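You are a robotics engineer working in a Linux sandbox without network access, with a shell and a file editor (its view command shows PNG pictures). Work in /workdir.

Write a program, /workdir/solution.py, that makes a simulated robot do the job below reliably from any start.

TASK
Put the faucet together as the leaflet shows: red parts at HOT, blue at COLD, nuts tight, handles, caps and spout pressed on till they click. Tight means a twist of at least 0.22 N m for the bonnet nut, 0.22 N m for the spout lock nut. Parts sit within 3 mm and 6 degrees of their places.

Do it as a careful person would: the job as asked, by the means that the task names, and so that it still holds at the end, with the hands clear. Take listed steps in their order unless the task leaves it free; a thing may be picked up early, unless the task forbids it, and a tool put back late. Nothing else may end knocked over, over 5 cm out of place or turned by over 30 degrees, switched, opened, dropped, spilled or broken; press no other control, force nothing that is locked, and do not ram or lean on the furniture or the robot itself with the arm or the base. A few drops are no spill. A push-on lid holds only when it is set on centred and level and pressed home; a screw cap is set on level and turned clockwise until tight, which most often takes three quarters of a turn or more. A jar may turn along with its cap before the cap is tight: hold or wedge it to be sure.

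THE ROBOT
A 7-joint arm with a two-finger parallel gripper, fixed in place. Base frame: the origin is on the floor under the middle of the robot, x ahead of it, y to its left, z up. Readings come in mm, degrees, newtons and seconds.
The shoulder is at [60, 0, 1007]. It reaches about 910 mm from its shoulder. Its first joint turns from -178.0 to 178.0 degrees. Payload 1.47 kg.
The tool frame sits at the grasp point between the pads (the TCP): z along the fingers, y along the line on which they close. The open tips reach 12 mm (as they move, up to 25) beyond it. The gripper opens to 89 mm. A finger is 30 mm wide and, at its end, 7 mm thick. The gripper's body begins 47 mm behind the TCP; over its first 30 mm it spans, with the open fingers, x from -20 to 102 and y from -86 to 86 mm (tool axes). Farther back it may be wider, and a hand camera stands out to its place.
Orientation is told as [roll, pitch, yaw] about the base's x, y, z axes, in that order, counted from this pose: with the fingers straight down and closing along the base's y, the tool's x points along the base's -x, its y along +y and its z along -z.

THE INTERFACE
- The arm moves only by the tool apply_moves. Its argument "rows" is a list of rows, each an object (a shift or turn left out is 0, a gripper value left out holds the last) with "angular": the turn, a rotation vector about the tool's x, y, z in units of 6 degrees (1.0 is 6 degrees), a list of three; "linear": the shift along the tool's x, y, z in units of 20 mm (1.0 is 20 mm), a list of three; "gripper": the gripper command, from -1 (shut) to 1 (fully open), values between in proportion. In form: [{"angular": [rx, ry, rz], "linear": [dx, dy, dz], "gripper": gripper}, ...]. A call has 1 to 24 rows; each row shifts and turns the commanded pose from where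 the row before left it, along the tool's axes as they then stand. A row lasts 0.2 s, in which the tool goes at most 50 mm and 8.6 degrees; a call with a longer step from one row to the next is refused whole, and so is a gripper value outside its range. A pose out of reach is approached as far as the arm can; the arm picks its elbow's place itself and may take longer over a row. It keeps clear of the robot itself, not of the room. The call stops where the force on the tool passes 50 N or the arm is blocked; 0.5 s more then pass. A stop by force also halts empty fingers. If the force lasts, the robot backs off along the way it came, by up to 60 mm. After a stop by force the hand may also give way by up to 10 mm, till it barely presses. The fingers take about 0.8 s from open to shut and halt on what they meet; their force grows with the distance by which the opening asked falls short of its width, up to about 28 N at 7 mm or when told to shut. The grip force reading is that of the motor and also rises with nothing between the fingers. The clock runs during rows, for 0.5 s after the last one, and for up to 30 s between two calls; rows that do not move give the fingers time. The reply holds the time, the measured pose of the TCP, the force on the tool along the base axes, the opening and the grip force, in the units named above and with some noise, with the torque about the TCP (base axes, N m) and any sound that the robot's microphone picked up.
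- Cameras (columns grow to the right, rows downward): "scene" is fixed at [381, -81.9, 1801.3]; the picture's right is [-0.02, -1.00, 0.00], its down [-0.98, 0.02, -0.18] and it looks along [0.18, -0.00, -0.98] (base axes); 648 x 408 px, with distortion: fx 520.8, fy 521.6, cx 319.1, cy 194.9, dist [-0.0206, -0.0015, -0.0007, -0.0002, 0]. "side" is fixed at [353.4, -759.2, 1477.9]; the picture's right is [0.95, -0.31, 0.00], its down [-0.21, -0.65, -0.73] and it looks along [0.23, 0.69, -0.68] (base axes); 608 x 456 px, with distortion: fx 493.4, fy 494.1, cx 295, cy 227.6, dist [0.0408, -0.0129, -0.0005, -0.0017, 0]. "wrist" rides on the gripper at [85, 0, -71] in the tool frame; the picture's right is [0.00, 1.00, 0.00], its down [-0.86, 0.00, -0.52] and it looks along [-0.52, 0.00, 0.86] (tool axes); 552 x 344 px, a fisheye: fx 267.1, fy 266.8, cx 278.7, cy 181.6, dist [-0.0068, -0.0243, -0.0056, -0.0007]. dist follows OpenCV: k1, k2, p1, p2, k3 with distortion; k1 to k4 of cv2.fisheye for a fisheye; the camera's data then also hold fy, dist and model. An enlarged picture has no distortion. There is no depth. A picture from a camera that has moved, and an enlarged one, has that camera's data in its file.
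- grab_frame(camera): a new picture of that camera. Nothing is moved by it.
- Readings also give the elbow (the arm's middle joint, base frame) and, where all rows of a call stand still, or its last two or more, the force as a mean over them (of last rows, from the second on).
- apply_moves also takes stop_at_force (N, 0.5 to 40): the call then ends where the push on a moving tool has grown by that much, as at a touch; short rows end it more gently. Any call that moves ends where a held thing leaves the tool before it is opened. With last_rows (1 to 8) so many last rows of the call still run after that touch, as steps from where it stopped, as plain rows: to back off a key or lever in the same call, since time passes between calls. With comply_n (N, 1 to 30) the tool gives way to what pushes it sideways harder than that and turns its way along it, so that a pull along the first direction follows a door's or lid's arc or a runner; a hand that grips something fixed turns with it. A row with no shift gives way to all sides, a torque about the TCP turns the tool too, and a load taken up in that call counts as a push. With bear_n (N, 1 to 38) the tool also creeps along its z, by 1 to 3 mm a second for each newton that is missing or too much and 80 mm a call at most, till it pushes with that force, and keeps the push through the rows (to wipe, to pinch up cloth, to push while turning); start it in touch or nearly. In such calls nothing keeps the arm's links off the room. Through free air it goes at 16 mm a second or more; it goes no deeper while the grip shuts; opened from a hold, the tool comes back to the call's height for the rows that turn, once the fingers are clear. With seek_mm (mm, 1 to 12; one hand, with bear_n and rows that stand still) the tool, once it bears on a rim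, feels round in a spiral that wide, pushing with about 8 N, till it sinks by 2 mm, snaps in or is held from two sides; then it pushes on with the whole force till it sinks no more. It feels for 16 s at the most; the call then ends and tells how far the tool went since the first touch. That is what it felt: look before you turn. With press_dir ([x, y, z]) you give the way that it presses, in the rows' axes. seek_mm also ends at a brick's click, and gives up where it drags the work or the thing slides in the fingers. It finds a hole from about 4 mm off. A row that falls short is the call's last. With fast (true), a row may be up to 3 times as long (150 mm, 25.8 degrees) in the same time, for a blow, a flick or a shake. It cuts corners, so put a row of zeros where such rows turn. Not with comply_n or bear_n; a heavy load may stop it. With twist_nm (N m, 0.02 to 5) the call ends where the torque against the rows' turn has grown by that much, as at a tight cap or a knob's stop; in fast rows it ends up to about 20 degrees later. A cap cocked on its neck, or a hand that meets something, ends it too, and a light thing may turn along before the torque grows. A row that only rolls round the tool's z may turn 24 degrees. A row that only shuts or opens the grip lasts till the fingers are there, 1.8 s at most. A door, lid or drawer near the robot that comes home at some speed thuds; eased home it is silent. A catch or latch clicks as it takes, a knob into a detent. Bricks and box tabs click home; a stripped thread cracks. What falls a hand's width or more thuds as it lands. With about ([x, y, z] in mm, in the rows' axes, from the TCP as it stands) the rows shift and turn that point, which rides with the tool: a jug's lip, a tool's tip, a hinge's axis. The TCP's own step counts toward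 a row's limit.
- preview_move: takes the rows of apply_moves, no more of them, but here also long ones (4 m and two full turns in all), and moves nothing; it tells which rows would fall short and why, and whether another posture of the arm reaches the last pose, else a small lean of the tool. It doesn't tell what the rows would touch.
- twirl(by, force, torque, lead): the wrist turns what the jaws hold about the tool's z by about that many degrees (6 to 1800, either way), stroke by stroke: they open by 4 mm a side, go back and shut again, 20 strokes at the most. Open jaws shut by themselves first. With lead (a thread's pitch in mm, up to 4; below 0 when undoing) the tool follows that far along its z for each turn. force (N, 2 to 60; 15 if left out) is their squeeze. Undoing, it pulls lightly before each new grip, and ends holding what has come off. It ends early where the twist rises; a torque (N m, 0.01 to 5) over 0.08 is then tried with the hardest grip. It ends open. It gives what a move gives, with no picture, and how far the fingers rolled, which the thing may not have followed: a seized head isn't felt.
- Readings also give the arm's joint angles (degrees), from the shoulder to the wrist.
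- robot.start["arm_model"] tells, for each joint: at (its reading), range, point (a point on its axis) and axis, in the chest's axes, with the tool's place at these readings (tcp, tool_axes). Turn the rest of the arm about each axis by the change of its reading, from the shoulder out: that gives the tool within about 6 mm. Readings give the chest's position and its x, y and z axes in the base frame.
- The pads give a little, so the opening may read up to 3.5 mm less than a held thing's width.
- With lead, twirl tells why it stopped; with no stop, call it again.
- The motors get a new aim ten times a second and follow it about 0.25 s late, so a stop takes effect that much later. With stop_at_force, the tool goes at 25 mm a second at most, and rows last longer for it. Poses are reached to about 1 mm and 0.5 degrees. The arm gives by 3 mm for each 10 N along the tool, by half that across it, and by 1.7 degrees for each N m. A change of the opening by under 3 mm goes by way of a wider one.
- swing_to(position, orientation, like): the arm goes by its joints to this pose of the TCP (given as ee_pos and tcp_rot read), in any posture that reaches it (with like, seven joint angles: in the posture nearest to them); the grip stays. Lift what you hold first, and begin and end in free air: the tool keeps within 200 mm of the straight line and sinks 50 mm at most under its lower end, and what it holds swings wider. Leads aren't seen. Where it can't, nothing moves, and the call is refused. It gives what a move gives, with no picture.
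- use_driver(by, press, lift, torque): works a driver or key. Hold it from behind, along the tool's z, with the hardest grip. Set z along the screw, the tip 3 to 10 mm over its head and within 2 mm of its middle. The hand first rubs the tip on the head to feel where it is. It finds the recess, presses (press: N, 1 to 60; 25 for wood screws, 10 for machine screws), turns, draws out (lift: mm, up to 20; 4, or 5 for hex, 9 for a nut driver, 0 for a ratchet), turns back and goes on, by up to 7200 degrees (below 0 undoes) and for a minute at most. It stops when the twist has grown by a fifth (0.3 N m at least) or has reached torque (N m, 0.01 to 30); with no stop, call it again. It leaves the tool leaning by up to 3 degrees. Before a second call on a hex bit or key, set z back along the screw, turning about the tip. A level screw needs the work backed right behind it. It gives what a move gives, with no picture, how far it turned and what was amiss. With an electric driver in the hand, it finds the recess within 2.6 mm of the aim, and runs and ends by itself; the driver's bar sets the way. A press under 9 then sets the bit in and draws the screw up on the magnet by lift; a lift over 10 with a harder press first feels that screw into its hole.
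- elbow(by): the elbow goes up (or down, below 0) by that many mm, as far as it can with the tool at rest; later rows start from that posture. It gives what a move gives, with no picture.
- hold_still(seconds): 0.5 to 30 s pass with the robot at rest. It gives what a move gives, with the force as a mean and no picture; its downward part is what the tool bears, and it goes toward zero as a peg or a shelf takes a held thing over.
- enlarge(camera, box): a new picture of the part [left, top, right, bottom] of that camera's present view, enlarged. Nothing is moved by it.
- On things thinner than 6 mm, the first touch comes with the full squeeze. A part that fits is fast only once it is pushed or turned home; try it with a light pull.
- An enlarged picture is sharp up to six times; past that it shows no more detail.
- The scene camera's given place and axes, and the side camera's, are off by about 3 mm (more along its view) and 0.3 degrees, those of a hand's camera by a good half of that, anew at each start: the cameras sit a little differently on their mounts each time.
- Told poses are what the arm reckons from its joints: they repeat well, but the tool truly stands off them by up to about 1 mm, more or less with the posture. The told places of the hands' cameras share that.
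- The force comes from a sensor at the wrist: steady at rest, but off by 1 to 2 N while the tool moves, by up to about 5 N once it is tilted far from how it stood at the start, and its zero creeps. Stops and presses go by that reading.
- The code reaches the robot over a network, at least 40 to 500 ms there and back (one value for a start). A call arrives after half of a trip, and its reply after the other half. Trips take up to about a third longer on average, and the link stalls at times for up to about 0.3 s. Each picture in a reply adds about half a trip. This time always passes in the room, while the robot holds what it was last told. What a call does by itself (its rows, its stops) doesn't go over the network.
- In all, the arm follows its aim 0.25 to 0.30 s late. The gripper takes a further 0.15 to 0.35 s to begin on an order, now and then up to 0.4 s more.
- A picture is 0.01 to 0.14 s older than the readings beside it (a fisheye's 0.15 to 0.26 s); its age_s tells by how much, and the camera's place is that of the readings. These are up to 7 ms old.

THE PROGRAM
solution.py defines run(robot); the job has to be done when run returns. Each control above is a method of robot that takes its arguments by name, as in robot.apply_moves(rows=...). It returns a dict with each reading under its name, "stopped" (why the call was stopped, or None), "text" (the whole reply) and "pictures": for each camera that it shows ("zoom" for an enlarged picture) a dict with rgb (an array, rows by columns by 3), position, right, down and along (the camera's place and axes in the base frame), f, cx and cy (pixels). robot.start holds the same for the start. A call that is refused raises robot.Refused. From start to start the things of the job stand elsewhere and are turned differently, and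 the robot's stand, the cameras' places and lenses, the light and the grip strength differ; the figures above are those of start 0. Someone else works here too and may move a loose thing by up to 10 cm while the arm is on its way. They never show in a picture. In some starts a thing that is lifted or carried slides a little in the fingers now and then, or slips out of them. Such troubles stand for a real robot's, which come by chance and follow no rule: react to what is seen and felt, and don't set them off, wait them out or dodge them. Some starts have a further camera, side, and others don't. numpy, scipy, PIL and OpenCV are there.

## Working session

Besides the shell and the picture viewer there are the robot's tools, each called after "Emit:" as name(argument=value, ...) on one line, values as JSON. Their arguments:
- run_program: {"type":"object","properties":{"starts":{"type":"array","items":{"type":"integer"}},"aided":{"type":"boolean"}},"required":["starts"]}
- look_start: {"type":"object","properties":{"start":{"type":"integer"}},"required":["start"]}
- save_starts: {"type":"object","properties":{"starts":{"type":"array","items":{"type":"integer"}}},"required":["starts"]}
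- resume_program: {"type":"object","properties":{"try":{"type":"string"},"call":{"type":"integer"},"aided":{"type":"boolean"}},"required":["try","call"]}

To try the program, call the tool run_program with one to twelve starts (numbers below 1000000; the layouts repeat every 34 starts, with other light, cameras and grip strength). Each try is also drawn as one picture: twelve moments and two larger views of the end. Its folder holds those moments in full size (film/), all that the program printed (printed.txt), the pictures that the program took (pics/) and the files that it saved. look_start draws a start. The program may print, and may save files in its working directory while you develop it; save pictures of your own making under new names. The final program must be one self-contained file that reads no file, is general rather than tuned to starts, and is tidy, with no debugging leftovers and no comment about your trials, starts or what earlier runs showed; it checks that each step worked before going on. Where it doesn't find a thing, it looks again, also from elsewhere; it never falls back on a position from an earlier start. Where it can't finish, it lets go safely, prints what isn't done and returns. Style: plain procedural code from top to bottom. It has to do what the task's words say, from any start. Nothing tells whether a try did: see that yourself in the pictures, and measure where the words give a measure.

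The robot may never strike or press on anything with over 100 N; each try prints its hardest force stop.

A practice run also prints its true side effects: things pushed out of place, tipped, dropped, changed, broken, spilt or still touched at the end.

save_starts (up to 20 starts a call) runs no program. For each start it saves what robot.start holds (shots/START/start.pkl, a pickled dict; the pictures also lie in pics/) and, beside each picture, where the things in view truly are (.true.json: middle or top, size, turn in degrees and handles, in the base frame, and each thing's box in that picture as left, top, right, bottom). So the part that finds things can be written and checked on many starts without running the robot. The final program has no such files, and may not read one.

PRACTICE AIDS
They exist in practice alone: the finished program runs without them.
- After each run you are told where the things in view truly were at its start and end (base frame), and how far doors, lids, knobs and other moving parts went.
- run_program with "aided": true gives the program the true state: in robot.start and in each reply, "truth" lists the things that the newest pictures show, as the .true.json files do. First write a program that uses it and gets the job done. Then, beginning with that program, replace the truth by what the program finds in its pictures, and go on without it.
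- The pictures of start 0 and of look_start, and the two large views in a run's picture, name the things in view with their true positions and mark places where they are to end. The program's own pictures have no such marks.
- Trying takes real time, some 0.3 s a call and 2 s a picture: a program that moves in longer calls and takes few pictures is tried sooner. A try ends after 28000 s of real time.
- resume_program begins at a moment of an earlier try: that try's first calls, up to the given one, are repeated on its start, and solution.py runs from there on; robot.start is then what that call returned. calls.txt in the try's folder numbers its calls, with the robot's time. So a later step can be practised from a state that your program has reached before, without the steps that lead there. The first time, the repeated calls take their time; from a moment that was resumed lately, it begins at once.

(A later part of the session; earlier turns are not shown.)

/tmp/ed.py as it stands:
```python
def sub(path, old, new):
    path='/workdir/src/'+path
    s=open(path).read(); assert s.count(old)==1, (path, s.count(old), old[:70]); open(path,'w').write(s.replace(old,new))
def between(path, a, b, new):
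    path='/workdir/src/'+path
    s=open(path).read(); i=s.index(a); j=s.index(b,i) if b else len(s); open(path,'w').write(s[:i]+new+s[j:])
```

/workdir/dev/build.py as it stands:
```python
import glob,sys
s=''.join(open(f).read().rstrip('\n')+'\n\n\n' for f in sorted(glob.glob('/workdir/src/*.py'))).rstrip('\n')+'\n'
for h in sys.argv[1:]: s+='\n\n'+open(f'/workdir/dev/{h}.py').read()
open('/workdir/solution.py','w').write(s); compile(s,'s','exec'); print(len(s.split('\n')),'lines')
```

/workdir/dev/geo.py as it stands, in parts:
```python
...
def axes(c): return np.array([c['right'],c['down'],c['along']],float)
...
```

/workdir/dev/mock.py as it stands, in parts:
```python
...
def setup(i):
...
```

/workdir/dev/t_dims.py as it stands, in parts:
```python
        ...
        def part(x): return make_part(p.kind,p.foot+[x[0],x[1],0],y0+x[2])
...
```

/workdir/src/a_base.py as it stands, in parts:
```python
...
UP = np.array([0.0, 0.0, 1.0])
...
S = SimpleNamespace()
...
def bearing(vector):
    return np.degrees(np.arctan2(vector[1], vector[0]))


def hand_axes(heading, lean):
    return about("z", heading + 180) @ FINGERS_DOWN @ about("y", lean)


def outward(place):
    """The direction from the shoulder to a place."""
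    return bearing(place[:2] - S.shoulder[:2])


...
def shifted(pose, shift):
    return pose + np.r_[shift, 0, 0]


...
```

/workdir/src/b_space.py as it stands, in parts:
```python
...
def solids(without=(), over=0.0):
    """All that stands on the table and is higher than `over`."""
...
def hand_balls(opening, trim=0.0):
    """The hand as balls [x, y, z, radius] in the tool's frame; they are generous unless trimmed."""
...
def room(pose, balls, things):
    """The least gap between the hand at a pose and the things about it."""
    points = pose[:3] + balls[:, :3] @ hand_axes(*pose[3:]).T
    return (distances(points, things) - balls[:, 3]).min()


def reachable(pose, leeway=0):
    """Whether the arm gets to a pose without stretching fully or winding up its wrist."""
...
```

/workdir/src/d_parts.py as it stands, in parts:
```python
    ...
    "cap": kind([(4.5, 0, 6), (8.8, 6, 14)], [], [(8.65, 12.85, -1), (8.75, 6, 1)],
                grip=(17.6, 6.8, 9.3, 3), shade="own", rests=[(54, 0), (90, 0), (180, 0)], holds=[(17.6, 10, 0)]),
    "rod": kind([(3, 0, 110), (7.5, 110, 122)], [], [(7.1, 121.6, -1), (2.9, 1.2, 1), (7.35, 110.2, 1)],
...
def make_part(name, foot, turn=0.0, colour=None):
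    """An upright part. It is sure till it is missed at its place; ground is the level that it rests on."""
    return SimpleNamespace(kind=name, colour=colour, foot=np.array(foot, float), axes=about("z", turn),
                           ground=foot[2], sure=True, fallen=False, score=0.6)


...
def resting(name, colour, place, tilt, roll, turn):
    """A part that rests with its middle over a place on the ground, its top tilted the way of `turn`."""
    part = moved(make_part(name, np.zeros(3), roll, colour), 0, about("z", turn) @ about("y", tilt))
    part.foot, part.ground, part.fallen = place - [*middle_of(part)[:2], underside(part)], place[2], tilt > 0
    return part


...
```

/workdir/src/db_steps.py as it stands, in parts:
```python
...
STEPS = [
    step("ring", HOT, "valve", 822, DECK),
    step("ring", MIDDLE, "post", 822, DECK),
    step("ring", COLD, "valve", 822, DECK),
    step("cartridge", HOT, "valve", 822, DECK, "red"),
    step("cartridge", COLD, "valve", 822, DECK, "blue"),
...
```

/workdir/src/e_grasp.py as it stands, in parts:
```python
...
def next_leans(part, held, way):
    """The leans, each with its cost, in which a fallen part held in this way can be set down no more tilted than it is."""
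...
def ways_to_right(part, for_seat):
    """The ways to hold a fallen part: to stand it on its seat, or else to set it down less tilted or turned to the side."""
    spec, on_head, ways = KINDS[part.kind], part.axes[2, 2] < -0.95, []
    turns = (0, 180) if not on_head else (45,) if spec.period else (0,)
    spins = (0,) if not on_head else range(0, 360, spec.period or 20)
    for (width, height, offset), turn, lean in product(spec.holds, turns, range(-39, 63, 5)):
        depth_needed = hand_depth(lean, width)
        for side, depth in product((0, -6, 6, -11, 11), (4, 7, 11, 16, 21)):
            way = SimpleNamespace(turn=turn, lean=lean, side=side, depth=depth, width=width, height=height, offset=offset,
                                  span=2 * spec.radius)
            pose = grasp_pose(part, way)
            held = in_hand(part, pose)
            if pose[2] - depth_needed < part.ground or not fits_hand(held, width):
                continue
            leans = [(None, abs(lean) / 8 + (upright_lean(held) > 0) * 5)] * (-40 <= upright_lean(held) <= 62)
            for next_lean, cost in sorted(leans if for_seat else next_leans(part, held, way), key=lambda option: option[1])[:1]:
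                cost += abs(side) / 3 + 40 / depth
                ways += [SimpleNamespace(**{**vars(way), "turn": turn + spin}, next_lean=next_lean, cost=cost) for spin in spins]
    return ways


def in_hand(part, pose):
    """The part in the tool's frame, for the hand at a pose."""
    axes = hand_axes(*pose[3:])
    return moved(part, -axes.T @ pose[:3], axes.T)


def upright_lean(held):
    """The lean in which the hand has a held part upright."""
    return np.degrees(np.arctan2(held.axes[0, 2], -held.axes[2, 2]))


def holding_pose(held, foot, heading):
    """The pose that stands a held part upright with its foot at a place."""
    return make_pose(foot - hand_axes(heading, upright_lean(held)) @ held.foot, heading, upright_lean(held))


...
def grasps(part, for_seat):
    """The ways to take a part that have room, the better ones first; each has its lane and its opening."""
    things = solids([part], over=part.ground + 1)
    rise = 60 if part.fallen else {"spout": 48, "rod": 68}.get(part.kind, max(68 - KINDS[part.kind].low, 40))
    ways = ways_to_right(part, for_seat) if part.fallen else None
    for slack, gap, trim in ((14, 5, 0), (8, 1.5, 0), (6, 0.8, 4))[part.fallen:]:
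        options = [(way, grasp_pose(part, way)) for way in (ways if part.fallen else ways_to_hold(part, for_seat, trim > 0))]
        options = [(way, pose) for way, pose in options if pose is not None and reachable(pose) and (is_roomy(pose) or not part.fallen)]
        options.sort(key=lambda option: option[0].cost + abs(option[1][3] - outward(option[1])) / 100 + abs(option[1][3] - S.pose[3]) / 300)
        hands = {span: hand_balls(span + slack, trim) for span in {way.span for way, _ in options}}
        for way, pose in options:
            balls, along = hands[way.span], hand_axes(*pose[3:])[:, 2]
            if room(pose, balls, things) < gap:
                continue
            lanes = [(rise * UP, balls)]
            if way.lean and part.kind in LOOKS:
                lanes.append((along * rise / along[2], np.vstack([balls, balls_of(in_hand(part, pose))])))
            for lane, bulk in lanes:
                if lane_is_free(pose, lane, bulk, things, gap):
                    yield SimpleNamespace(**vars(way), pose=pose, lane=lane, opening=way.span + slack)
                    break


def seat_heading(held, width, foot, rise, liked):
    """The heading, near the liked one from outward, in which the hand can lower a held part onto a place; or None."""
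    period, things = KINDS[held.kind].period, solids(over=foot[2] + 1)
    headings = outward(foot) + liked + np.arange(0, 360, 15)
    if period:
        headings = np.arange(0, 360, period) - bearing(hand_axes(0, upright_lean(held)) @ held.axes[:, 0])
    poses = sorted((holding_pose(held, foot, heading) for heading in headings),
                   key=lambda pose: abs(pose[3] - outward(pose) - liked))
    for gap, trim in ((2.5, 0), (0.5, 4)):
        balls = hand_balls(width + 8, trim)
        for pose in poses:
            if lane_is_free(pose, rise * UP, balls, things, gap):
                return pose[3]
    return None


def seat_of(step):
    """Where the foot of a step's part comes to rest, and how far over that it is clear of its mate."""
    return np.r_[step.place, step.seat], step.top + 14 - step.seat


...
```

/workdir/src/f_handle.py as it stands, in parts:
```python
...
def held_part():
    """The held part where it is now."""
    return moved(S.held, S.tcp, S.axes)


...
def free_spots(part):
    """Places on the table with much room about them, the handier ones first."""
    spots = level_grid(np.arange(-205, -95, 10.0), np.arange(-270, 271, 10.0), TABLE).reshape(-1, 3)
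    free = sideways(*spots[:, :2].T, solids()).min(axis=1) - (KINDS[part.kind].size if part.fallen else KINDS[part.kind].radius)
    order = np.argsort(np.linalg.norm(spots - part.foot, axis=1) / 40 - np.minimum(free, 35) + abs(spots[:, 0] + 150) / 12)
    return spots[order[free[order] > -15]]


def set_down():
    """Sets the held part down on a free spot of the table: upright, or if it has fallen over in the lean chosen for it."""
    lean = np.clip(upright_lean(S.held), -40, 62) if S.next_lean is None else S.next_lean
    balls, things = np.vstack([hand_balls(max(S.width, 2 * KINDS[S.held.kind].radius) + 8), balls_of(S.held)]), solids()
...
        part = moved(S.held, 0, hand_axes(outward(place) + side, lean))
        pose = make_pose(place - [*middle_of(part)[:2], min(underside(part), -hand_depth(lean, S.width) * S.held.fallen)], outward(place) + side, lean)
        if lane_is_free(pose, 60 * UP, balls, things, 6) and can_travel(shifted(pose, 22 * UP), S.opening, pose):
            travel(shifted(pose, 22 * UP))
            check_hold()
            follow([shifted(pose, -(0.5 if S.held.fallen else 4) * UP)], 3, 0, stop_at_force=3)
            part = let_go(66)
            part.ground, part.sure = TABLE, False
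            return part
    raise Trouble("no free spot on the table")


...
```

```bash
cd /workdir; python3 - <<'E'
exec(open('/tmp/ed.py').read())
sub('e_grasp.py','''            leans = [(None, abs(lean) / 8 + (upright_lean(held) > 0) * 5)] * (-40 <= upright_lean(held) <= 62)
            for next_lean, cost in sorted(leans if for_seat else next_leans(part, held, way), key=lambda option: option[1])[:1]:
                cost += abs(side) / 3 + 40 / depth
                ways += [SimpleNamespace(**{**vars(way), "turn": turn + spin}, next_lean=next_lean, cost=cost) for spin in spins]
''','''            if not for_seat:
                next_lean, cost = min(next_leans(part, held, way), key=lambda option: option[1])
            elif -40 <= upright_lean(held) <= 62:
                next_lean, cost = None, abs(lean) / 8 + abs(upright_lean(held)) / 6
            else:
                continue
            cost += abs(side) / 3 + 40 / depth
            ways += [SimpleNamespace(**{**vars(way), "turn": turn + spin}, next_lean=next_lean, cost=cost) for spin in spins]
''')
sub('e_grasp.py','((14, 5, 0), (8, 1.5, 0), (6, 0.8, 4))[part.fallen:]','((14, 5, 0), (8, 1.5, 0), (6, 0.8, 4))[int(part.fallen):]')
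E
timeout 550 python3 dev/t_right.py 1
```

```text
ring 90 at [ -67.9 -177.9] rel 12: [L1 h12 s6 d16 w54 1s -> L1 tilt 90 drop -0.5 1s] [L-19 h68 s-11 d7 w54 1s -> L62 tilt 9 drop 0.0 0s] [L0 h-5 s0 d0 w54 0s SEAT lean 0 h 8]
cartridge 90 at [-170.1  -38.3] rel -36: [L-39 h-34 s11 d4 w18 0s -> L42 tilt 9 drop -0.5 0s] [L0 h-10 s0 d0 w8 0s SEAT lean 0 h 10]
bonnet nut 90 at [-132.1 -236.2] rel -56: [L-14 h-53 s-11 d4 w35 1s -> L58 tilt 18 drop -0.5 0s] [L0 h-10 s0 d0 w35 0s SEAT lean 0 h 9]
bonnet nut 180 at [-133.9  -85.1] rel 132: [L61 h-29 s-11 d4 w35 1s -> L-29 tilt 90 drop -0.5 0s] [L51 h-72 s0 d4 w35 1s -> L-39 tilt 0 drop -0.5 0s] [L0 h-5 s0 d0 w35 0s SEAT lean 0 h 9]
lock nut 90 at [-147.4 -183. ] rel 172: [L36 h-9 s-6 d7 w35 1s -> L-36 tilt 18 drop 7.0 0s] [L0 h0 s0 d0 w35 0s SEAT lean 0 h 0]
bell 97 at [-187.4 -118.8] rel -49: [L-39 h-46 s0 d7 w44.5 2s -> L58 tilt 0 drop -0.5 0s] [L0 h-1 s0 d0 w44.5 0s SEAT lean 0 h 9]
bell 180 at [-142.4  240.4] rel 159: [L-39 h-20 s0 d16 w52 2s -> L44 tilt 97 drop -0.5 0s] [L-39 h-68 s0 d11 w44.5 2s -> L58 tilt 0 drop -0.5 0s] [L0 h-5 s0 d0 w44.5 0s SEAT lean 0 h 8]
collar 102 at [-104.    20.6] rel 111: [L-34 h109 s-6 d11 w44.5 1s -> L59 tilt 9 drop -0.5 0s] [L0 h5 s0 d0 w44.5 0s SEAT lean 0 h 0]
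collar 180 at [-120.2  138.3] rel 39: [L41 h-21 s0 d11 w52 1s -> L-37 tilt 102 drop -0.5 0s] [L-34 h108 s-6 d11 w44.5 1s -> L59 tilt 9 drop -0.5 0s] [L0 h5 s0 d0 w44.5 0s SEAT lean 0 h 0]
handle 55 at [ -73.2 -230.2] rel -131: [L41 h50 s0 d4 w44 2s -> L-14 tilt 0 drop -0.5 0s] [L0 h13 s0 d0 w43.2 0s SEAT lean 0 h -28]
handle 180 at [-210.    70.7] rel 96: [L-39 h-37 s11 d4 w44 0s -> L56 tilt 85 drop -0.5 0s] [L-34 h-70 s0 d11 w44 2s -> L21 tilt 0 drop -0.5 0s] [L0 h30 s0 d0 w43.2 0s SEAT lean 0 h -29]
cap 54 at [-125.1 -120. ] rel -29: [L1 h-29 s-11 d7 w17.6 0s -> L55 tilt 0 drop -0.5 0s] [L0 h-2 s0 d0 w17.6 0s SEAT lean 0 h 8]
cap 90 at [-138.3  126.5] rel 54: [L56 h-128 s-11 d4 w17.6 0s -> L-16 tilt 18 drop 0.9 0s] [L0 h10 s0 d0 w17.6 0s SEAT lean 0 h 11]
cap 180 at [-88.9  91.6] rel 113: STUCK
rod 87.6 at [-144.5 -113. ] rel 38: [L-4 h-149 s0 d4 w15 0s -> L-4 tilt 88 drop -0.5 0s] [L1 h-115 s0 d4 w15 0s -> L1 tilt 88 drop -0.5 0s] [L1 h-115 s0 d4 w15 0s -> L1 tilt 88 drop -0.5 0s] [L1 h-115 s0 d4 w15 0s -> L1 tilt 88 drop -0.5 0s] [L1 h-115 s0 d4 w15 0s -> L1 tilt 88 drop -0.5 0s]
spout 92 at [-116.7  110. ] rel -60: [L1 h-56 s0 d11 w28 1s -> L1 tilt 92 drop -0.5 0s] [L-39 h-73 s6 d7 w28 0s SEAT lean 53 h -73]
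spout 92 at [-185.6   69.7] rel -62: [L1 h-56 s0 d11 w28 1s -> L1 tilt 92 drop -0.5 0s] [L1 h-70 s0 d11 w28 1s -> L1 tilt 92 drop -0.5 0s] [L1 h-70 s0 d11 w28 1s -> L1 tilt 92 drop -0.5 0s] [L1 h-70 s0 d11 w28 1s -> L1 tilt 92 drop -0.5 0s] [L1 h-70 s0 d11 w28 1s -> L1 tilt 92 drop -0.5 0s]
```

```bash
cd /workdir; python3 - <<'E'
exec(open('/tmp/ed.py').read())
sub('d_parts.py','holds=[(17.6, 10, 0)]','holds=[(17.6, 10, 0), (17.6, 7.5, 0)]')
E
cat > /tmp/d.py <<'E'
exec(open('/workdir/dev/mock.py').read())
for name,k,rests in (('rod',15,[(87.6,0)]),('spout',16,[(92,90),(92,-90)])):
  for rest in rests:
   for turn in (90,-90):
    m=setup(3); st=STEPS[k]; S.fitted=[make_part(s.kind,[*s.place,s.end]) for s in STEPS[:k]]; S.loose=[p for p in S.loose if p.kind=='spout' and name=='rod']
    p=resting(name,None,np.array([-150,0,740.]),*rest,turn); S.loose.append(p)
    W=ways_to_right(p,True); G=[g for g in grasps(p,True)]
    print(name,rest,turn,len(W),len(G),sorted({(g.turn,g.lean) for g in G}))
    for key in sorted({(g.turn,g.lean) for g in G}):
        g=next(g for g in G if (g.turn,g.lean)==key); h=in_hand(p,g.pose); seat,rise=seat_of(st)
        out=[]
        for hd in (np.arange(0,360,30) if name=='rod' else [-bearing(hand_axes(0, upright_lean(h)) @ h.axes[:, 0])]):
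            q=holding_pose(h,seat,hd); out.append((int(q[3]),int(reachable(q))+int(reachable(shifted(q,rise*UP))),int(room(q,hand_balls(g.width+8,4),solids(over=seat[2]+1)))))
        print('   ',key,g.side,g.depth,round(upright_lean(h)),out)
print(S.shoulder)
E
python3 /tmp/d.py
```

```text
rod (87.6, 0) 90 6 12 [(0, -39), (0, -34), (0, -29), (180, 51), (180, 56), (180, 61)]
    (0, -39) 11 4 49 [(0, 2, 4), (30, 2, 0), (60, 2, 0), (90, 0, 8), (119, 0, 15), (149, 0, -15), (-180, 0, -28), (-150, 0, -15), (-120, 0, 15), (-90, 2, 8), (-60, 2, 0), (-30, 2, 0)]
    (0, -34) 11 4 54 [(0, 2, 4), (29, 2, 0), (59, 2, 0), (90, 0, 8), (119, 0, 15), (150, 0, -35), (-179, 0, -47), (-150, 0, -35), (-119, 0, 15), (-89, 2, 8), (-59, 2, 0), (-29, 2, 0)]
    (0, -29) 11 4 59 [(0, 2, 3), (29, 2, -2), (60, 2, 0), (90, 0, 1), (119, 0, 14), (149, 0, -55), (-179, 0, -66), (-150, 0, -55), (-119, 0, 14), (-89, 2, 1), (-60, 2, 0), (-29, 2, -2)]
    (180, 51) -11 4 -37 [(0, 0, -26), (29, 0, -9), (60, 1, 14), (90, 2, 10), (120, 2, 1), (150, 0, 0), (-179, 0, 7), (-150, 2, 0), (-120, 2, 1), (-89, 1, 10), (-60, 0, 14), (-29, 0, -9)]
    (180, 56) -11 4 -32 [(0, 0, -18), (30, 0, -2), (60, 2, 14), (89, 2, 11), (120, 2, 1), (150, 0, 0), (-180, 0, 8), (-150, 2, 0), (-119, 2, 1), (-90, 1, 11), (-60, 0, 14), (-30, 0, -2)]
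    (180, 61) -11 4 -27 [(0, 0, -9), (29, 0, 6), (59, 2, 13), (89, 2, 11), (120, 2, 2), (150, 0, 0), (-180, 0, 8), (-150, 2, 0), (-120, 2, 2), (-89, 2, 11), (-60, 0, 13), (-29, 0, 6)]
rod (87.6, 0) -90 6 12 [(0, -39), (0, -34), (0, -29), (180, 51), (180, 56), (180, 61)]
    (0, -39) 11 4 49 [(0, 2, 4), (30, 2, 0), (60, 2, 0), (90, 0, 8), (119, 0, 15), (149, 0, -15), (-180, 0, -28), (-150, 0, -15), (-120, 0, 15), (-90, 2, 8), (-60, 2, 0), (-30, 2, 0)]
    (0, -34) 11 4 54 [(0, 2, 4), (29, 2, 0), (59, 2, 0), (90, 0, 8), (120, 0, 15), (150, 0, -35), (-179, 0, -47), (-150, 0, -35), (-119, 0, 15), (-89, 2, 8), (-59, 2, 0), (-29, 2, 0)]
    (0, -29) 11 4 59 [(0, 2, 3), (30, 2, -2), (60, 2, 0), (90, 0, 1), (119, 0, 14), (149, 0, -55), (-179, 0, -66), (-149, 0, -55), (-119, 0, 14), (-90, 2, 1), (-60, 2, 0), (-29, 2, -2)]
    (180, 51) -11 4 -37 [(0, 0, -26), (29, 0, -9), (60, 1, 14), (90, 2, 10), (120, 2, 1), (150, 0, 0), (-179, 0, 7), (-150, 2, 0), (-120, 2, 1), (-89, 1, 10), (-60, 0, 14), (-29, 0, -9)]
    (180, 56) -11 4 -32 [(0, 0, -18), (30, 0, -2), (59, 2, 14), (89, 2, 11), (120, 2, 1), (150, 0, 0), (-180, 0, 8), (-150, 2, 0), (-119, 2, 1), (-89, 1, 11), (-59, 0, 14), (-29, 0, -2)]
    (180, 61) -11 4 -27 [(0, 0, -9), (29, 0, 6), (60, 2, 13), (90, 2, 11), (120, 2, 2), (150, 0, 0), (-180, 0, 8), (-150, 2, 0), (-119, 2, 2), (-90, 2, 11), (-60, 0, 13), (-29, 0, 6)]
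spout (92, 90) 90 24 48 [(0, -39), (0, -34), (180, 56), (180, 61)]
    (0, -39) 11 11 53 [(-89, 2, 0)]
    (0, -34) 11 11 58 [(-89, 2, -1)]
    (180, 56) -11 16 -36 [(90, 2, 0)]
    (180, 61) -11 16 -31 [(90, 2, 0)]
spout (92, 90) -90 24 21 [(0, -39), (0, -34)]
    (0, -39) 11 7 53 [(-89, 2, 0)]
    (0, -34) 11 11 58 [(-89, 2, -1)]
spout (92, -90) 90 24 21 [(0, -39), (0, -34)]
    (0, -39) 11 7 53 [(89, 2, 0)]
    (0, -34) 11 11 58 [(90, 1, -1)]
spout (92, -90) -90 24 48 [(0, -39), (0, -34), (180, 56), (180, 61)]
    (0, -39) 11 11 53 [(90, 2, 0)]
    (0, -34) 11 11 58 [(89, 1, -1)]
    (180, 56) -11 16 -36 [(-90, 2, 0)]
    (180, 61) -11 16 -31 [(-90, 2, 0)]
[-572.9  177.2 1007. ]
```

```bash
cd /workdir; python3 - <<'E'
exec(open('/tmp/ed.py').read())
sub('e_grasp.py','balls = hand_balls(width + 8, trim)','balls = hand_balls(width + 8 - trim, trim)')
E
timeout 500 python3 dev/t_right.py 2 cap rod spout rod spout; timeout 100 python3 dev/t_plan.py 1 2 3; python3 dev/build.py hooks
```

```text
cap 54 at [-172.2  157.1] rel 24: [L1 h23 s-11 d7 w17.6 1s -> L55 tilt 0 drop -0.5 0s] [L0 h4 s0 d0 w17.6 0s SEAT lean 0 h 9]
cap 90 at [-124.   114.3] rel 70: [L-14 h68 s0 d4 w17.6 1s -> L58 tilt 18 drop 5.3 0s] [L0 h10 s0 d0 w17.6 0s SEAT lean 0 h 9]
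cap 180 at [-176.    78.7] rel 35: [L1 h-5 s-11 d4 w17.6 0s -> L61 tilt 120 drop -0.5 0s] [L61 h112 s-11 d4 w17.6 1s -> L-11 tilt 18 drop -0.5 0s] [L0 h5 s0 d0 w17.6 0s SEAT lean 0 h 9]
rod 87.6 at [-196.   -33.7] rel -102: [L61 h92 s-11 d4 w15 0s SEAT lean -27 h 121]
spout 92 at [-157.3 -156.4] rel 166: [L61 h-15 s-11 d16 w28 0s SEAT lean -31 h 106]
spout 92 at [-138.2  195.6] rel -90: [L1 h-84 s0 d11 w28 1s -> L1 tilt 92 drop -0.5 0s] [L1 h-92 s0 d11 w28 1s -> L1 tilt 92 drop -0.5 0s] [L1 h-92 s0 d11 w28 1s -> L1 tilt 92 drop -0.5 0s] [L1 h-92 s0 d11 w28 1s -> L1 tilt 92 drop -0.5 0s] [L1 h-92 s0 d11 w28 1s -> L1 tilt 92 drop -0.5 0s]
rod 87.6 at [-72.1 -14.5] rel -98: [L61 h94 s-11 d4 w15 0s SEAT lean -27 h 121]
spout 92 at [-202.8 -197.7] rel 130: [L61 h-55 s-11 d16 w28 0s SEAT lean -31 h 112]
spout 92 at [-111.2  174.6] rel -136: [L1 h48 s0 d11 w28 1s -> L1 tilt 92 drop -0.5 0s] [L1 h66 s0 d11 w28 1s -> L1 tilt 92 drop -0.5 0s] [L1 h66 s0 d11 w28 1s -> L1 tilt 92 drop -0.5 0s] [L1 h66 s0 d11 w28 1s -> L1 tilt 92 drop -0.5 0s] [L1 h66 s0 d11 w28 1s -> L1 tilt 92 drop -0.5 0s]
1 5 795 
2 5 783 
3 6 787 
1764 lines
```

```bash
cd /workdir; python3 - <<'E'
exec(open('/tmp/ed.py').read())
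sub('f_handle.py','''    present = S.pose[3] - outward(S.pose)
    sides = (90, -90, 70, -70, 110, -110) if S.held.fallen else range(-120, 121, 30)
    for place, side in product(free_spots(held_part())[:90], sorted(sides, key=lambda side: abs(side - present))):''',
'''    liked = (S.pose[3] - outward(S.pose)) * (-1 if S.held.fallen and abs(lean - S.pose[4]) < 3 else 1)
    sides = (90, -90, 70, -70, 110, -110) if S.held.fallen else range(-120, 121, 30)
    for place, side in product(free_spots(held_part())[:90], sorted(sides, key=lambda side: abs(side - liked))):''')
E
timeout 500 python3 dev/t_right.py 2 cap rod spout rod spout | cut -c1-330; python3 dev/build.py hooks
```

```text
cap 54 at [-172.2  157.1] rel 24: [L1 h23 s-11 d7 w17.6 1s -> L55 tilt 0 drop -0.5 0s] [L0 h4 s0 d0 w17.6 0s SEAT lean 0 h 9]
cap 90 at [-124.   114.3] rel 70: [L-14 h68 s0 d4 w17.6 1s -> L58 tilt 18 drop 5.3 0s] [L0 h10 s0 d0 w17.6 0s SEAT lean 0 h 9]
cap 180 at [-176.    78.7] rel 35: [L1 h-5 s-11 d4 w17.6 0s -> L61 tilt 120 drop -0.5 0s] [L61 h112 s-11 d4 w17.6 1s -> L-11 tilt 18 drop -0.5 0s] [L0 h5 s0 d0 w17.6 0s SEAT lean 0 h 9]
rod 87.6 at [-196.   -33.7] rel -102: [L61 h92 s-11 d4 w15 0s SEAT lean -27 h 121]
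spout 92 at [-157.3 -156.4] rel 166: [L61 h-15 s-11 d16 w28 0s SEAT lean -31 h 106]
spout 92 at [-138.2  195.6] rel -90: [L1 h-84 s0 d11 w28 1s -> L1 tilt 92 drop -0.5 0s] [L1 h92 s0 d11 w28 1s -> L1 tilt 92 drop -0.5 0s] [L1 h-92 s0 d11 w28 1s -> L1 tilt 92 drop -0.5 0s] [L1 h92 s0 d11 w28 1s -> L1 tilt 92 drop -0.5 0s] [L1 h-92 s0 d11 w28 1s -> L1 tilt 92 drop -0.5 0s]
rod 87.6 at [-72.1 -14.5] rel -98: [L61 h94 s-11 d4 w15 0s SEAT lean -27 h 121]
spout 92 at [-202.8 -197.7] rel 130: [L61 h-55 s-11 d16 w28 0s SEAT lean -31 h 112]
spout 92 at [-111.2  174.6] rel -136: [L1 h48 s0 d11 w28 1s -> L1 tilt 92 drop -0.5 0s] [L1 h-70 s0 d11 w28 1s -> L1 tilt 92 drop -0.5 0s] [L1 h66 s0 d11 w28 1s -> L1 tilt 92 drop -0.5 0s] [L1 h-70 s0 d11 w28 1s -> L1 tilt 92 drop -0.5 0s] [L1 h66 s0 d11 w28 1s -> L1 tilt 92 drop -0.5 0s]
1764 lines
```

Emit:
run_program(starts=[46,40,37,35])

```text
start 46: the program ran to its end; ended at 1108 s after 434 calls; force stops 0; side effects: none; picture: runs/033_start46/film.png
truly, at the start (base frame, mm): base ring middle [391.0, 452.0, 744.0], turned 123.0 degrees; base ring middle [495.0, 197.0, 744.0], turned -134.0 degrees; base ring middle [722.0, 46.0, 744.0], turned -147.0 degrees; red cartridge middle [410.0, 576.0, 771.0], turned 89.0 degrees; tall trim bell middle [318.0, 399.0, 757.0], turned -67.0 degrees; blue cartridge middle [430.0, 404.0, 771.0], turned 51.0 degrees; tall trim bell middle [606.0, 184.0, 757.0], turned 144.0 degrees; low spout collar middle [578.0, 273.0, 751.0], turned -56.0 degrees; lift rod middle [491.0, 605.0, 805.0], turned -45.0 degrees; bonnet nut middle [417.0, 328.0, 751.0], turned 169.0 degrees; cross handle middle [490.0, 508.0, 753.0], turned 20.0 degrees; red index cap middle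 [476.0, 378.0, 747.0], turned 145.0 degrees; bonnet nut middle [555.0, 132.0, 751.0], turned -93.0 degrees; cross handle middle [680.0, 122.0, 753.0], turned -24.0 degrees; blue index cap middle [629.0, 241.0, 747.0], turned -60.0 degrees; spout lock nut middle [525.0, 326.0, 746.0], turned 70.0 degrees
truly, at the end (base frame, mm): base ring middle [554.0, 457.0, 802.0], turned 111.0 degrees; base ring middle [626.0, 386.0, 802.0], turned -124.0 degrees; base ring middle [697.0, 314.0, 802.0], turned -124.0 degrees; red cartridge middle [554.0, 457.0, 829.0], turned 73.0 degrees; tall trim bell middle [554.0, 457.0, 823.0], turned -82.0 degrees; blue cartridge middle [697.0, 313.0, 829.0], turned -75.0 degrees; tall trim bell middle [698.0, 314.0, 823.0], turned 46.0 degrees; low spout collar middle [625.0, 385.0, 817.0], turned -49.0 degrees; lift rod middle [657.0, 446.0, 752.0], turned 59.0 degrees; bonnet nut middle [554.0, 457.0, 823.0], turned 147.0 degrees; cross handle middle [554.0, 457.0, 859.0], turned 45.0 degrees; red index cap middle [554.0, 457.0, 874.0], turned 146.0 degrees; bonnet nut middle [698.0, 314.0, 823.0], turned 140.0 degrees; cross handle middle [698.0, 314.0, 859.0], turned -43.0 degrees; blue index cap middle [698.0, 314.0, 874.0], turned -57.0 degrees; spout lock nut middle [626.0, 385.0, 812.0], turned 58.0 degrees
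bonnet nut at HOT: the bonnet nut is not where it was
rod in its hole: the rod is not seen in its place
rod in its hole: the rod is not in the fingers
rod in its hole: the rod is not in the fingers
rod in its hole: the rod is not in the fingers
rod in its hole: the rod is not in the fingers
rod in its hole: the rod is not in the fingers
Not done: rod in its hole; spout on the middle post

start 40: the program ran to its end; ended at 1260 s after 501 calls; force stops 0; side effects: none; picture: runs/033_start40/film.png
truly, at the start (base frame, mm): base ring middle [363.0, 199.0, 744.0], turned -41.0 degrees; base ring middle [489.0, 95.0, 744.0], turned -54.0 degrees; base ring middle [655.0, -122.0, 744.0], turned 45.0 degrees; red cartridge middle [377.0, 282.0, 771.0], turned 131.0 degrees; tall trim bell middle [311.0, 313.0, 757.0], turned 160.0 degrees; blue cartridge middle [487.0, 148.0, 771.0], turned -155.0 degrees; tall trim bell middle [529.0, 202.0, 757.0], turned -116.0 degrees; low spout collar middle [631.0, 67.0, 751.0], turned -37.0 degrees; lift rod middle [491.0, 463.0, 805.0], turned -45.0 degrees; bonnet nut middle [437.0, 169.0, 751.0], turned 112.0 degrees; cross handle middle [444.0, 338.0, 753.0], turned 42.0 degrees; red index cap middle [461.0, 249.0, 747.0], turned -57.0 degrees; bonnet nut middle [527.0, 25.0, 751.0], turned -157.0 degrees; cross handle middle [685.0, -10.0, 753.0], turned -49.0 degrees; blue index cap middle [661.0, 123.0, 747.0], turned -52.0 degrees; spout lock nut middle [586.0, 146.0, 746.0], turned 155.0 degrees
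truly, at the end (base frame, mm): base ring middle [554.0, 316.0, 802.0], turned -42.0 degrees; base ring middle [626.0, 244.0, 802.0], turned -44.0 degrees; base ring middle [698.0, 172.0, 802.0], turned 72.0 degrees; red cartridge middle [554.0, 315.0, 829.0], turned 116.0 degrees; tall trim bell middle [698.0, 173.0, 823.0], turned 123.0 degrees; blue cartridge middle [698.0, 172.0, 829.0], turned -159.0 degrees; tall trim bell middle [555.0, 315.0, 823.0], turned -107.0 degrees; low spout collar middle [626.0, 244.0, 817.0], turned -21.0 degrees; lift rod middle [652.0, 270.0, 813.0], turned -67.0 degrees; bonnet nut middle [554.0, 316.0, 823.0], turned 102.0 degrees; cross handle middle [554.0, 316.0, 859.0], turned 46.0 degrees; red index cap middle [554.0, 316.0, 874.0], turned -56.0 degrees; bonnet nut middle [698.0, 172.0, 823.0], turned -169.0 degrees; cross handle middle [698.0, 172.0, 859.0], turned -45.0 degrees; blue index cap middle [698.0, 172.0, 874.0], turned -24.0 degrees; spout lock nut middle [626.0, 244.0, 812.0], turned 148.0 degrees
red cartridge at HOT: the arm was stopped on its way
lock nut on the middle post: the arm was stopped on its way
The faucet is put together.

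start 37: the program ran to its end; ended at 2092 s after 1053 calls; force stops 0; side effects: none; picture: runs/033_start37/film.png
truly, at the start (base frame, mm): base ring middle [253.0, 283.0, 744.0], turned -88.0 degrees; base ring middle [461.0, 116.0, 744.0], turned -45.0 degrees; base ring middle [741.0, -34.0, 744.0], turned -113.0 degrees; red cartridge middle [384.0, 160.0, 771.0], turned 119.0 degrees; tall trim bell middle [376.0, 276.0, 757.0], turned 140.0 degrees; blue cartridge middle [534.0, 572.0, 771.0], turned -165.0 degrees; tall trim bell middle [568.0, -2.0, 757.0], turned 32.0 degrees; low spout collar middle [532.0, 167.0, 751.0], turned -21.0 degrees; lift rod middle [456.0, 499.0, 805.0], turned -45.0 degrees; bonnet nut middle [420.0, 215.0, 751.0], turned 76.0 degrees; cross handle middle [301.0, 379.0, 753.0], turned 15.0 degrees; red index cap middle [396.0, 344.0, 747.0], turned -177.0 degrees; bonnet nut middle [514.0, 71.0, 751.0], turned -59.0 degrees; cross handle middle [661.0, 70.0, 753.0], turned -44.0 degrees; blue index cap middle [586.0, 97.0, 747.0], turned 48.0 degrees; spout lock nut middle [463.0, 267.0, 746.0], turned -32.0 degrees
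truly, at the end (base frame, mm): base ring middle [591.0, 279.0, 802.0], turned -115.0 degrees; base ring middle [519.0, 351.0, 802.0], turned -24.0 degrees; base ring middle [663.0, 208.0, 802.0], turned -104.0 degrees; red cartridge middle [518.0, 351.0, 829.0], turned 131.0 degrees; tall trim bell middle [519.0, 351.0, 823.0], turned 137.0 degrees; blue cartridge middle [662.0, 207.0, 829.0], turned 162.0 degrees; tall trim bell middle [663.0, 208.0, 823.0], turned 56.0 degrees; low spout collar middle [591.0, 279.0, 817.0], turned -11.0 degrees; lift rod middle [617.0, 308.0, 813.0], turned -90.0 degrees; bonnet nut middle [519.0, 351.0, 823.0], turned 61.0 degrees; cross handle middle [518.0, 351.0, 859.0], turned -45.0 degrees; red index cap middle [519.0, 351.0, 874.0], turned 174.0 degrees; bonnet nut middle [662.0, 208.0, 823.0], turned -70.0 degrees; cross handle middle [662.0, 208.0, 859.0], turned -44.0 degrees; blue index cap middle [662.0, 208.0, 874.0], turned 57.0 degrees; spout lock nut middle [590.0, 279.0, 812.0], turned -50.0 degrees
ring at COLD: the ring has shifted in the fingers
ring at COLD: the ring has shifted in the fingers
bell at COLD: the arm was stopped on its way
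rod in its hole: the rod did not go on
spout on the middle post: the spout did not go on
spout on the middle post: the spout did not go on
spout on the middle post: the spout did not go on
spout on the middle post: the spout did not go on
spout on the middle post: the spout did not go on
spout on the middle post: the spout did not go on
Not done: spout on the middle post

start 35: the program ran to its end; ended at 959 s after 352 calls; force stops 0; side effects: none; picture: runs/033_start35/film.png
truly, at the start (base frame, mm): base ring middle [413.0, 325.0, 744.0], turned 40.0 degrees; base ring middle [521.0, 208.0, 744.0], turned -51.0 degrees; base ring middle [774.0, 96.0, 744.0], turned -7.0 degrees; red cartridge middle [455.0, 578.0, 771.0], turned -14.0 degrees; tall trim bell middle [340.0, 445.0, 757.0], turned -37.0 degrees; blue cartridge middle [505.0, 467.0, 771.0], turned -27.0 degrees; tall trim bell middle [659.0, 78.0, 757.0], turned 40.0 degrees; low spout collar middle [608.0, 234.0, 751.0], turned 43.0 degrees; lift rod middle [527.0, 569.0, 805.0], turned -45.0 degrees; bonnet nut middle [446.0, 251.0, 751.0], turned -32.0 degrees; cross handle middle [455.0, 401.0, 753.0], turned -43.0 degrees; red index cap middle [497.0, 325.0, 747.0], turned -69.0 degrees; bonnet nut middle [566.0, 149.0, 751.0], turned 166.0 degrees; cross handle middle [706.0, 159.0, 753.0], turned 93.0 degrees; blue index cap middle [647.0, 195.0, 747.0], turned -38.0 degrees; spout lock nut middle [559.0, 311.0, 746.0], turned -9.0 degrees
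truly, at the end (base frame, mm): base ring middle [589.0, 422.0, 802.0], turned 36.0 degrees; base ring middle [661.0, 350.0, 802.0], turned -41.0 degrees; base ring middle [733.0, 278.0, 802.0], turned 9.0 degrees; red cartridge middle [590.0, 421.0, 829.0], turned -32.0 degrees; tall trim bell middle [590.0, 422.0, 823.0], turned -57.0 degrees; blue cartridge middle [734.0, 279.0, 829.0], turned 174.0 degrees; tall trim bell middle [732.0, 279.0, 823.0], turned -170.0 degrees; low spout collar middle [661.0, 350.0, 817.0], turned 50.0 degrees; lift rod middle [687.0, 377.0, 813.0], turned -64.0 degrees; bonnet nut middle [589.0, 422.0, 823.0], turned -41.0 degrees; cross handle middle [589.0, 422.0, 859.0], turned -45.0 degrees; red index cap middle [589.0, 422.0, 874.0], turned -68.0 degrees; bonnet nut middle [733.0, 278.0, 823.0], turned -72.0 degrees; cross handle middle [733.0, 278.0, 859.0], turned 45.0 degrees; blue index cap middle [733.0, 278.0, 874.0], turned -34.0 degrees; spout lock nut middle [661.0, 350.0, 812.0], turned 25.0 degrees
The faucet is put together.
```

```bash
cd /workdir; cat dev/show.py; grep -n "STEP rod" -A45 runs/033_start46/log.txt | cut -c1-250
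```

```text
import sys,glob,re
d=sorted(glob.glob(f'/workdir/runs/{sys.argv[1]}'))[0]; a=float(sys.argv[2]) if len(sys.argv)>2 else 0; b=float(sys.argv[3]) if len(sys.argv)>3 else 1e9
pat=sys.argv[4] if len(sys.argv)>4 else '.'
for l in open(d+'/log.txt'):
    try: t=float(l.split()[0])
    except Exception: pass
    if a<=t<=b and re.search(pat,l): print(re.sub(r' +',' ',l.rstrip()).replace('[ ','[')[:230].replace('; the commanded pose is now the measured one',''))
177:   947  == STEP rod in its hole real 1124 calls 284
178-   947   pick rod [ 60.7 250.2 744. ] pose [ 57.1 250.4 875.3  -0.   12. ] side 0 slack 14
179-   950     fit 71 look_closely rod at [ 55.7 249.5 744. ] d [-0.  -0.7  0. ] rot [0. 0. 0.] share 0.75 n 40
180-   958   picked open 14.8 grip 28.1 held [-24.2   0.2 129.2] j [49.5, 50.9, 9.8, 60.6, -11.4, 57.2, 15.1]
181-   971     fit 72 fitted rod at [ 40.8  -1.1 811.6] d [2.3 0.9 0.4] rot [-0.4  1.2  0. ] share 0.53 n 73
182-   971     fit 73 fitted rod at [-19.2  20.8 827.1] d [-0.7  0.5 -0.5] rot [-0.2 -0.8 -0. ] share 0.53 n 57
183-   971     fit 74 fitted rod at [-21.5  22.3 826.4] d [-1.2 -0.2 -0.5] rot [ 0.1 -0.4  0. ] share 0.64 n 58
184-   971     fit 75 fitted rod at [-13.5  19.2 821.3] d [ 0.4 -0.   0.9] rot [0.  0.4 0. ] share 0.71 n 55
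185-   971     fit 76 fitted rod at [-16.6  19.4 825.1] d [-0.2  0.8  0.2] rot [-0.4 -0.2 -0. ] share 0.69 n 55
186-   971     fit 77 fitted rod at [-19.6  20.7 825.3] d [-1.   0.7 -0.8] rot [-0.4 -0.4  0. ] share 0.61 n 57
187-   971     fit 78 measure_mate hole at [ 39.5  -0.  798. ] d [ 1.5 -0.   0. ] rot [0. 0. 0.] share 0.78 n 36
188-   975    settle miss [-0.2  0.1  3.   0.  -0.2] pose [ 26.7   4.8 930.8 -19.8  41.3]
189-   980    lower 4 gap -4.8 F [0.4 0.3 0.5] xy [39.1 -0.4] 
190-   983     fit 79 seen_on_mate rod at [ 35.9   4.3 752.2] d [-0.1  0.3  0.2] rot [0. 0. 0.] share 0.23 n 40
191-   986     fit 80 seen_on_mate rod at [ 38.2  -0.1 795.6] d [ 0.2 -0.1  1.6] rot [0. 0. 0.] share 0.55 n 60
192-   989     fit 81 seen_on_mate rod at [ 33.6  -0.4 788.1] d [-0.4 -0.4  0.1] rot [0. 0. 0.] share 0.45 n 40
193-   991     fit 82 seen_on_mate rod at [ 38.3  -0.2 794.9] d [ 0.3 -0.2  0.9] rot [0. 0. 0.] share 0.55 n 60
194-   991  !! install Trouble the rod is not seen in its place | pose [  6.2   4.7 986.2 -10.6   6. ] open 88.5
195-   997     fit 83 seen_on_mate rod at [ 39.8  -3.  792.1] d [-0.2  0.   0.1] rot [0. 0. 0.] share 0.30 n 40
196-   999     fit 84 seen_on_mate rod at [ 33.6  -1.1 790.2] d [-0.4 -0.1  0.2] rot [0. 0. 0.] share 0.45 n 40
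197-  1002     fit 85 seen_on_mate rod at [ 38.3   0.  794.5] d [0.3 0.  0.5] rot [0. 0. 0.] share 0.60 n 60
198:  1002  == STEP rod in its hole real 1171 calls 306
199-  1002   pick rod [ 38.3   0.  794.5] pose [ 34.8   1.1 925.8 -15.   12. ] side 0 slack 14
200-  1006     fit 86 look_closely rod at [ 38.1  -0.1 794.5] d [-0.2 -0.1  0. ] rot [0. 0. 0.] share 0.67 n 60
201-  1014  !! take Trouble the rod is not in the fingers | pose [ 34.8   1.1 925.9 -14.6  11.9] open 0.0
202-  1022     fit 87 seen_on_mate rod at [ 38.7  -3.9 792.4] d [-0.3  0.1  0.4] rot [0. 0. 0.] share 0.42 n 40
203-  1025     fit 88 seen_on_mate rod at [ 33.7  -1.3 793.4] d [-0.3 -0.3  1.4] rot [0. 0. 0.] share 0.53 n 40
204-  1027     fit 89 seen_on_mate rod at [ 38.2   0.1 794.8] d [0.2 0.1 0.8] rot [0. 0. 0.] share 0.58 n 60
205:  1027  == STEP rod in its hole real 1188 calls 317
206-  1027   pick rod [ 38.2   0.1 794.8] pose [ 34.7   1.2 926.1 -15.   12. ] side 0 slack 14
207-  1031     fit 90 look_closely rod at [ 38.2   0.1 794.8] d [0. 0. 0.] rot [0. 0. 0.] share 0.63 n 60
208-  1039  !! take Trouble the rod is not in the fingers | pose [ 35.1   0.9 925.4 -15.1  11.9] open 0.0
209-  1047     fit 91 seen_on_mate rod at [ 38.3  -0.2 796.1] d [ 0.3 -0.2  0.1] rot [0. 0. 0.] share 0.68 n 60
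210:  1047  == STEP rod in its hole real 1203 calls 326
211-  1047   pick rod [ 38.3  -0.2 796.1] pose [ 34.8   0.9 927.4 -15.   12. ] side 0 slack 14
212-  1052     fit 92 look_closely rod at [ 38.7  -0.1 796.1] d [0.4 0.1 0. ] rot [0. 0. 0.] share 0.65 n 60
213-  1058  !! take Trouble the rod is not in the fingers | pose [ 35.3   0.9 928.5 -14.7  11.9] open 0.0
214-  1066     fit 93 seen_on_mate rod at [ 38.   -0.4 794.9] d [ 0.  -0.4  0.9] rot [0. 0. 0.] share 0.62 n 60
215:  1066  == STEP rod in its hole real 1215 calls 334
216-  1066   pick rod [ 38.   -0.4 794.9] pose [ 34.6   0.7 926.2 -15.   12. ] side 0 slack 14
217-  1071     fit 94 look_closely rod at [ 38.3  -0.3 794.9] d [0.3 0.1 0. ] rot [0. 0. 0.] share 0.60 n 60
218-  1078  !! take Trouble the rod is not in the fingers | pose [ 34.7   0.7 926.  -15.   12.1] open 0.0
219-  1088     fit 95 seen_on_mate rod at [ 38.2  -0.1 794.1] d [ 0.2 -0.1  0.1] rot [0. 0. 0.] share 0.65 n 60
220:  1088  == STEP rod in its hole real 1229 calls 343
221-  1088   pick rod [ 38.2  -0.1 794.1] pose [ 34.7   1.  925.4 -15.   12. ] side 0 slack 14
222-  1092     fit 96 look_closely rod at [ 38.3  -0.1 794.1] d [ 0.1 -0.   0. ] rot [0. 0. 0.] share 0.55 n 60
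223-  1099  !! take Trouble the rod is not in the fingers | pose [ 35.3   1.  925.3 -15.2  12.1] open 0.0
224-  1108  END real 1241 calls 351 fitted 15
```

```bash
cd /workdir; grep -n "stopped on its way" -B9 -A2 runs/033_start40/log.txt runs/033_start37/log.txt | cut -d: -f2- | sed 's/^runs.*log.txt-//' | cut -c1-260
```

```text
30-   122     fit 13 measure_mate valve at [  -0.4 -101.3  798. ] d [-0.4  0.3  0. ] rot [0. 0. 0.] share 0.75 n 48
31-   126    settle miss [-0.2 -0.   1.8  0.1 -0.3] pose [  -0.  -101.3  847.1  -33.3   -0.4]
32-   129    lower 4 gap 0.1 F [-0.3  0.   0.5] xy [  -0.2 -101.4] 
33-   132     fit 14 seen_on_mate ring at [  -0.4 -101.6  797.7] d [-0.4  0.  -0.3] rot [0. 0. 0.] share 0.62 n 76
34-   132  == STEP red cartridge at HOT real 166 calls 53
35-   132   pick cartridge [-148.2  203.3  740. ] pose [-148.2  203.6  801.4   -0.     0. ] side 0 slack 14
36-   137     fit 15 look_closely cartridge at [-148.5  202.9  740. ] d [-0.2 -0.4  0. ] rot [0. 0. 0.] share 0.94 n 128
37-   144   picked open 8.1 grip 28.6 held [-0.4  0.3 61.5] j [21.8, 8.7, 19.6, 138.0, -5.4, 33.7, 0.4]
 the held thing left the tool; the commanded pose is now the measured one'] F [-0.1  0.1  1.5] open 0.0 pose [-74.6 122.2 828.3  -5.9   0.3]
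39:   148  !! install Trouble the arm was stopped on its way | pose [-74.6 122.2 828.3  -5.9   0.3] open 0.0
40-   158     fit 16 seen_on_mate cartridge at [ -0.  101.7 798.2] d [-0.   0.1  0.2] rot [0. 0. 0.] share 0.23 n 128
41-   164     fit 17 seen_on_mate cartridge at [ -0.4 101.5 797.7] d [-0.4 -0.1 -0.3] rot [0. 0. 0.] share 0.23 n 128
--
85-   422    lower 4 gap -0.8 F [ 0.1 -0.4  0.5] xy [  -0.3 -101.2] 
 900.0', 'strokes: 7'] F [-0.6  0.  -0.2] open 52.4 pose [  -0.8 -100.   841.6  -30.1   -0.9]
 195.0', 'strokes: 4', 'stopped: the twist at the wrist rose to the torque asked for'] F [-0.4 -0.3 -0.4] open 52.4 pose [  -0.4 -101.3  843.9  -49.9   -0.8]
88-   530     fit 35 seen_on_mate bonnet nut at [  -0.2 -101.3  812.3] d [-0.2  0.3  0.3] rot [0. 0. 0.] share 0.94 n 50
89-   530  == STEP lock nut on the middle post real 655 calls 146
90-   530   pick lock nut [-97.  -40.5 740. ] pose [-97.  -40.3 766.7   0.    0. ] side 0 slack 14
91-   534     fit 36 look_closely lock nut at [-97.  -40.9 740. ] d [ 0.  -0.3  0. ] rot [0. 0. 0.] share 0.95 n 56
92-   542   picked open 35.3 grip 27.9 held [-0.2  0.2 25.9] j [7.6, 31.2, 8.5, 110.1, -6.9, 39.2, -24.9]
 the held thing left the tool; the commanded pose is now the measured one'] F [-0.6  0.6  0. ] open 0.0 pose [-71.3 -34.7 840.3   2.4   0.4]
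94:   545  !! install Trouble the arm was stopped on its way | pose [-71.3 -34.7 840.3   2.4   0.4] open 0.0
95-   556     fit 37 seen_on_mate lock nut at [  0.   -0.1 807.9] d [ 0.  -0.1 -0.1] rot [0. 0. 0.] share 0.33 n 36
96-   562     fit 38 seen_on_mate lock nut at [ -0.2   0.1 812.5] d [-0.2  0.1  0.5] rot [0. 0. 0.] share 0.42 n 36
--
152-   856     fit 66 measure_mate stem at [ -1.2 101.8 798. ] d [-1.2  0.2  0. ] rot [0. 0. 0.] share 0.88 n 52
153-   863    settle miss [ 0.5 -0.1 -0.2 -0.1 -0.1] pose [ -1.4 102.8 875.3  -4.    3.2]
154-   866    lower 4 gap -1.1 F [ 0.9 -0.4 -0.1] xy [ -0.8 101.6] 
155-   869     fit 67 seen_on_mate bell at [ -0.4 101.5 805.5] d [-0.4 -0.1 -0.5] rot [0. 0. 0.] share 0.95 n 56
156-   869  == STEP bell at COLD real 1053 calls 250
157-   869   pick bell [-215.3 -181.6  740. ] pose [-214.9 -181.2  777.6  -45.     0. ] side 0 slack 14
158-   873     fit 68 look_closely bell at [-216.5 -180.7  740. ] d [-0.2 -0.   0. ] rot [0. 0. 0.] share 1.00 n 72
159-   880   picked open 44.8 grip 26.5 held [-0.3  0.6 37.5] j [7.4, 24.0, -7.8, 119.9, 5.4, 36.2, -4.2]
 the held thing left the tool; the commanded pose is now the measured one'] F [ 1.4  0.6 -1. ] open 0.0 pose [-140.5 -132.6  814.2  -37.3   -0. ]
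161:   884  !! install Trouble the arm was stopped on its way | pose [-140.5 -132.6  814.2  -37.3   -0. ] open 0.0
162-   894     fit 69 seen_on_mate bell at [  -0.2 -101.9  810.7] d [-0.2 -0.3  0.7] rot [0. 0. 0.] share 0.43 n 54
163-   899     fit 70 seen_on_mate bell at [  -0.  -101.5  806. ] d [-0.   0.1  0. ] rot [0. 0. 0.] share 0.33 n 54
```

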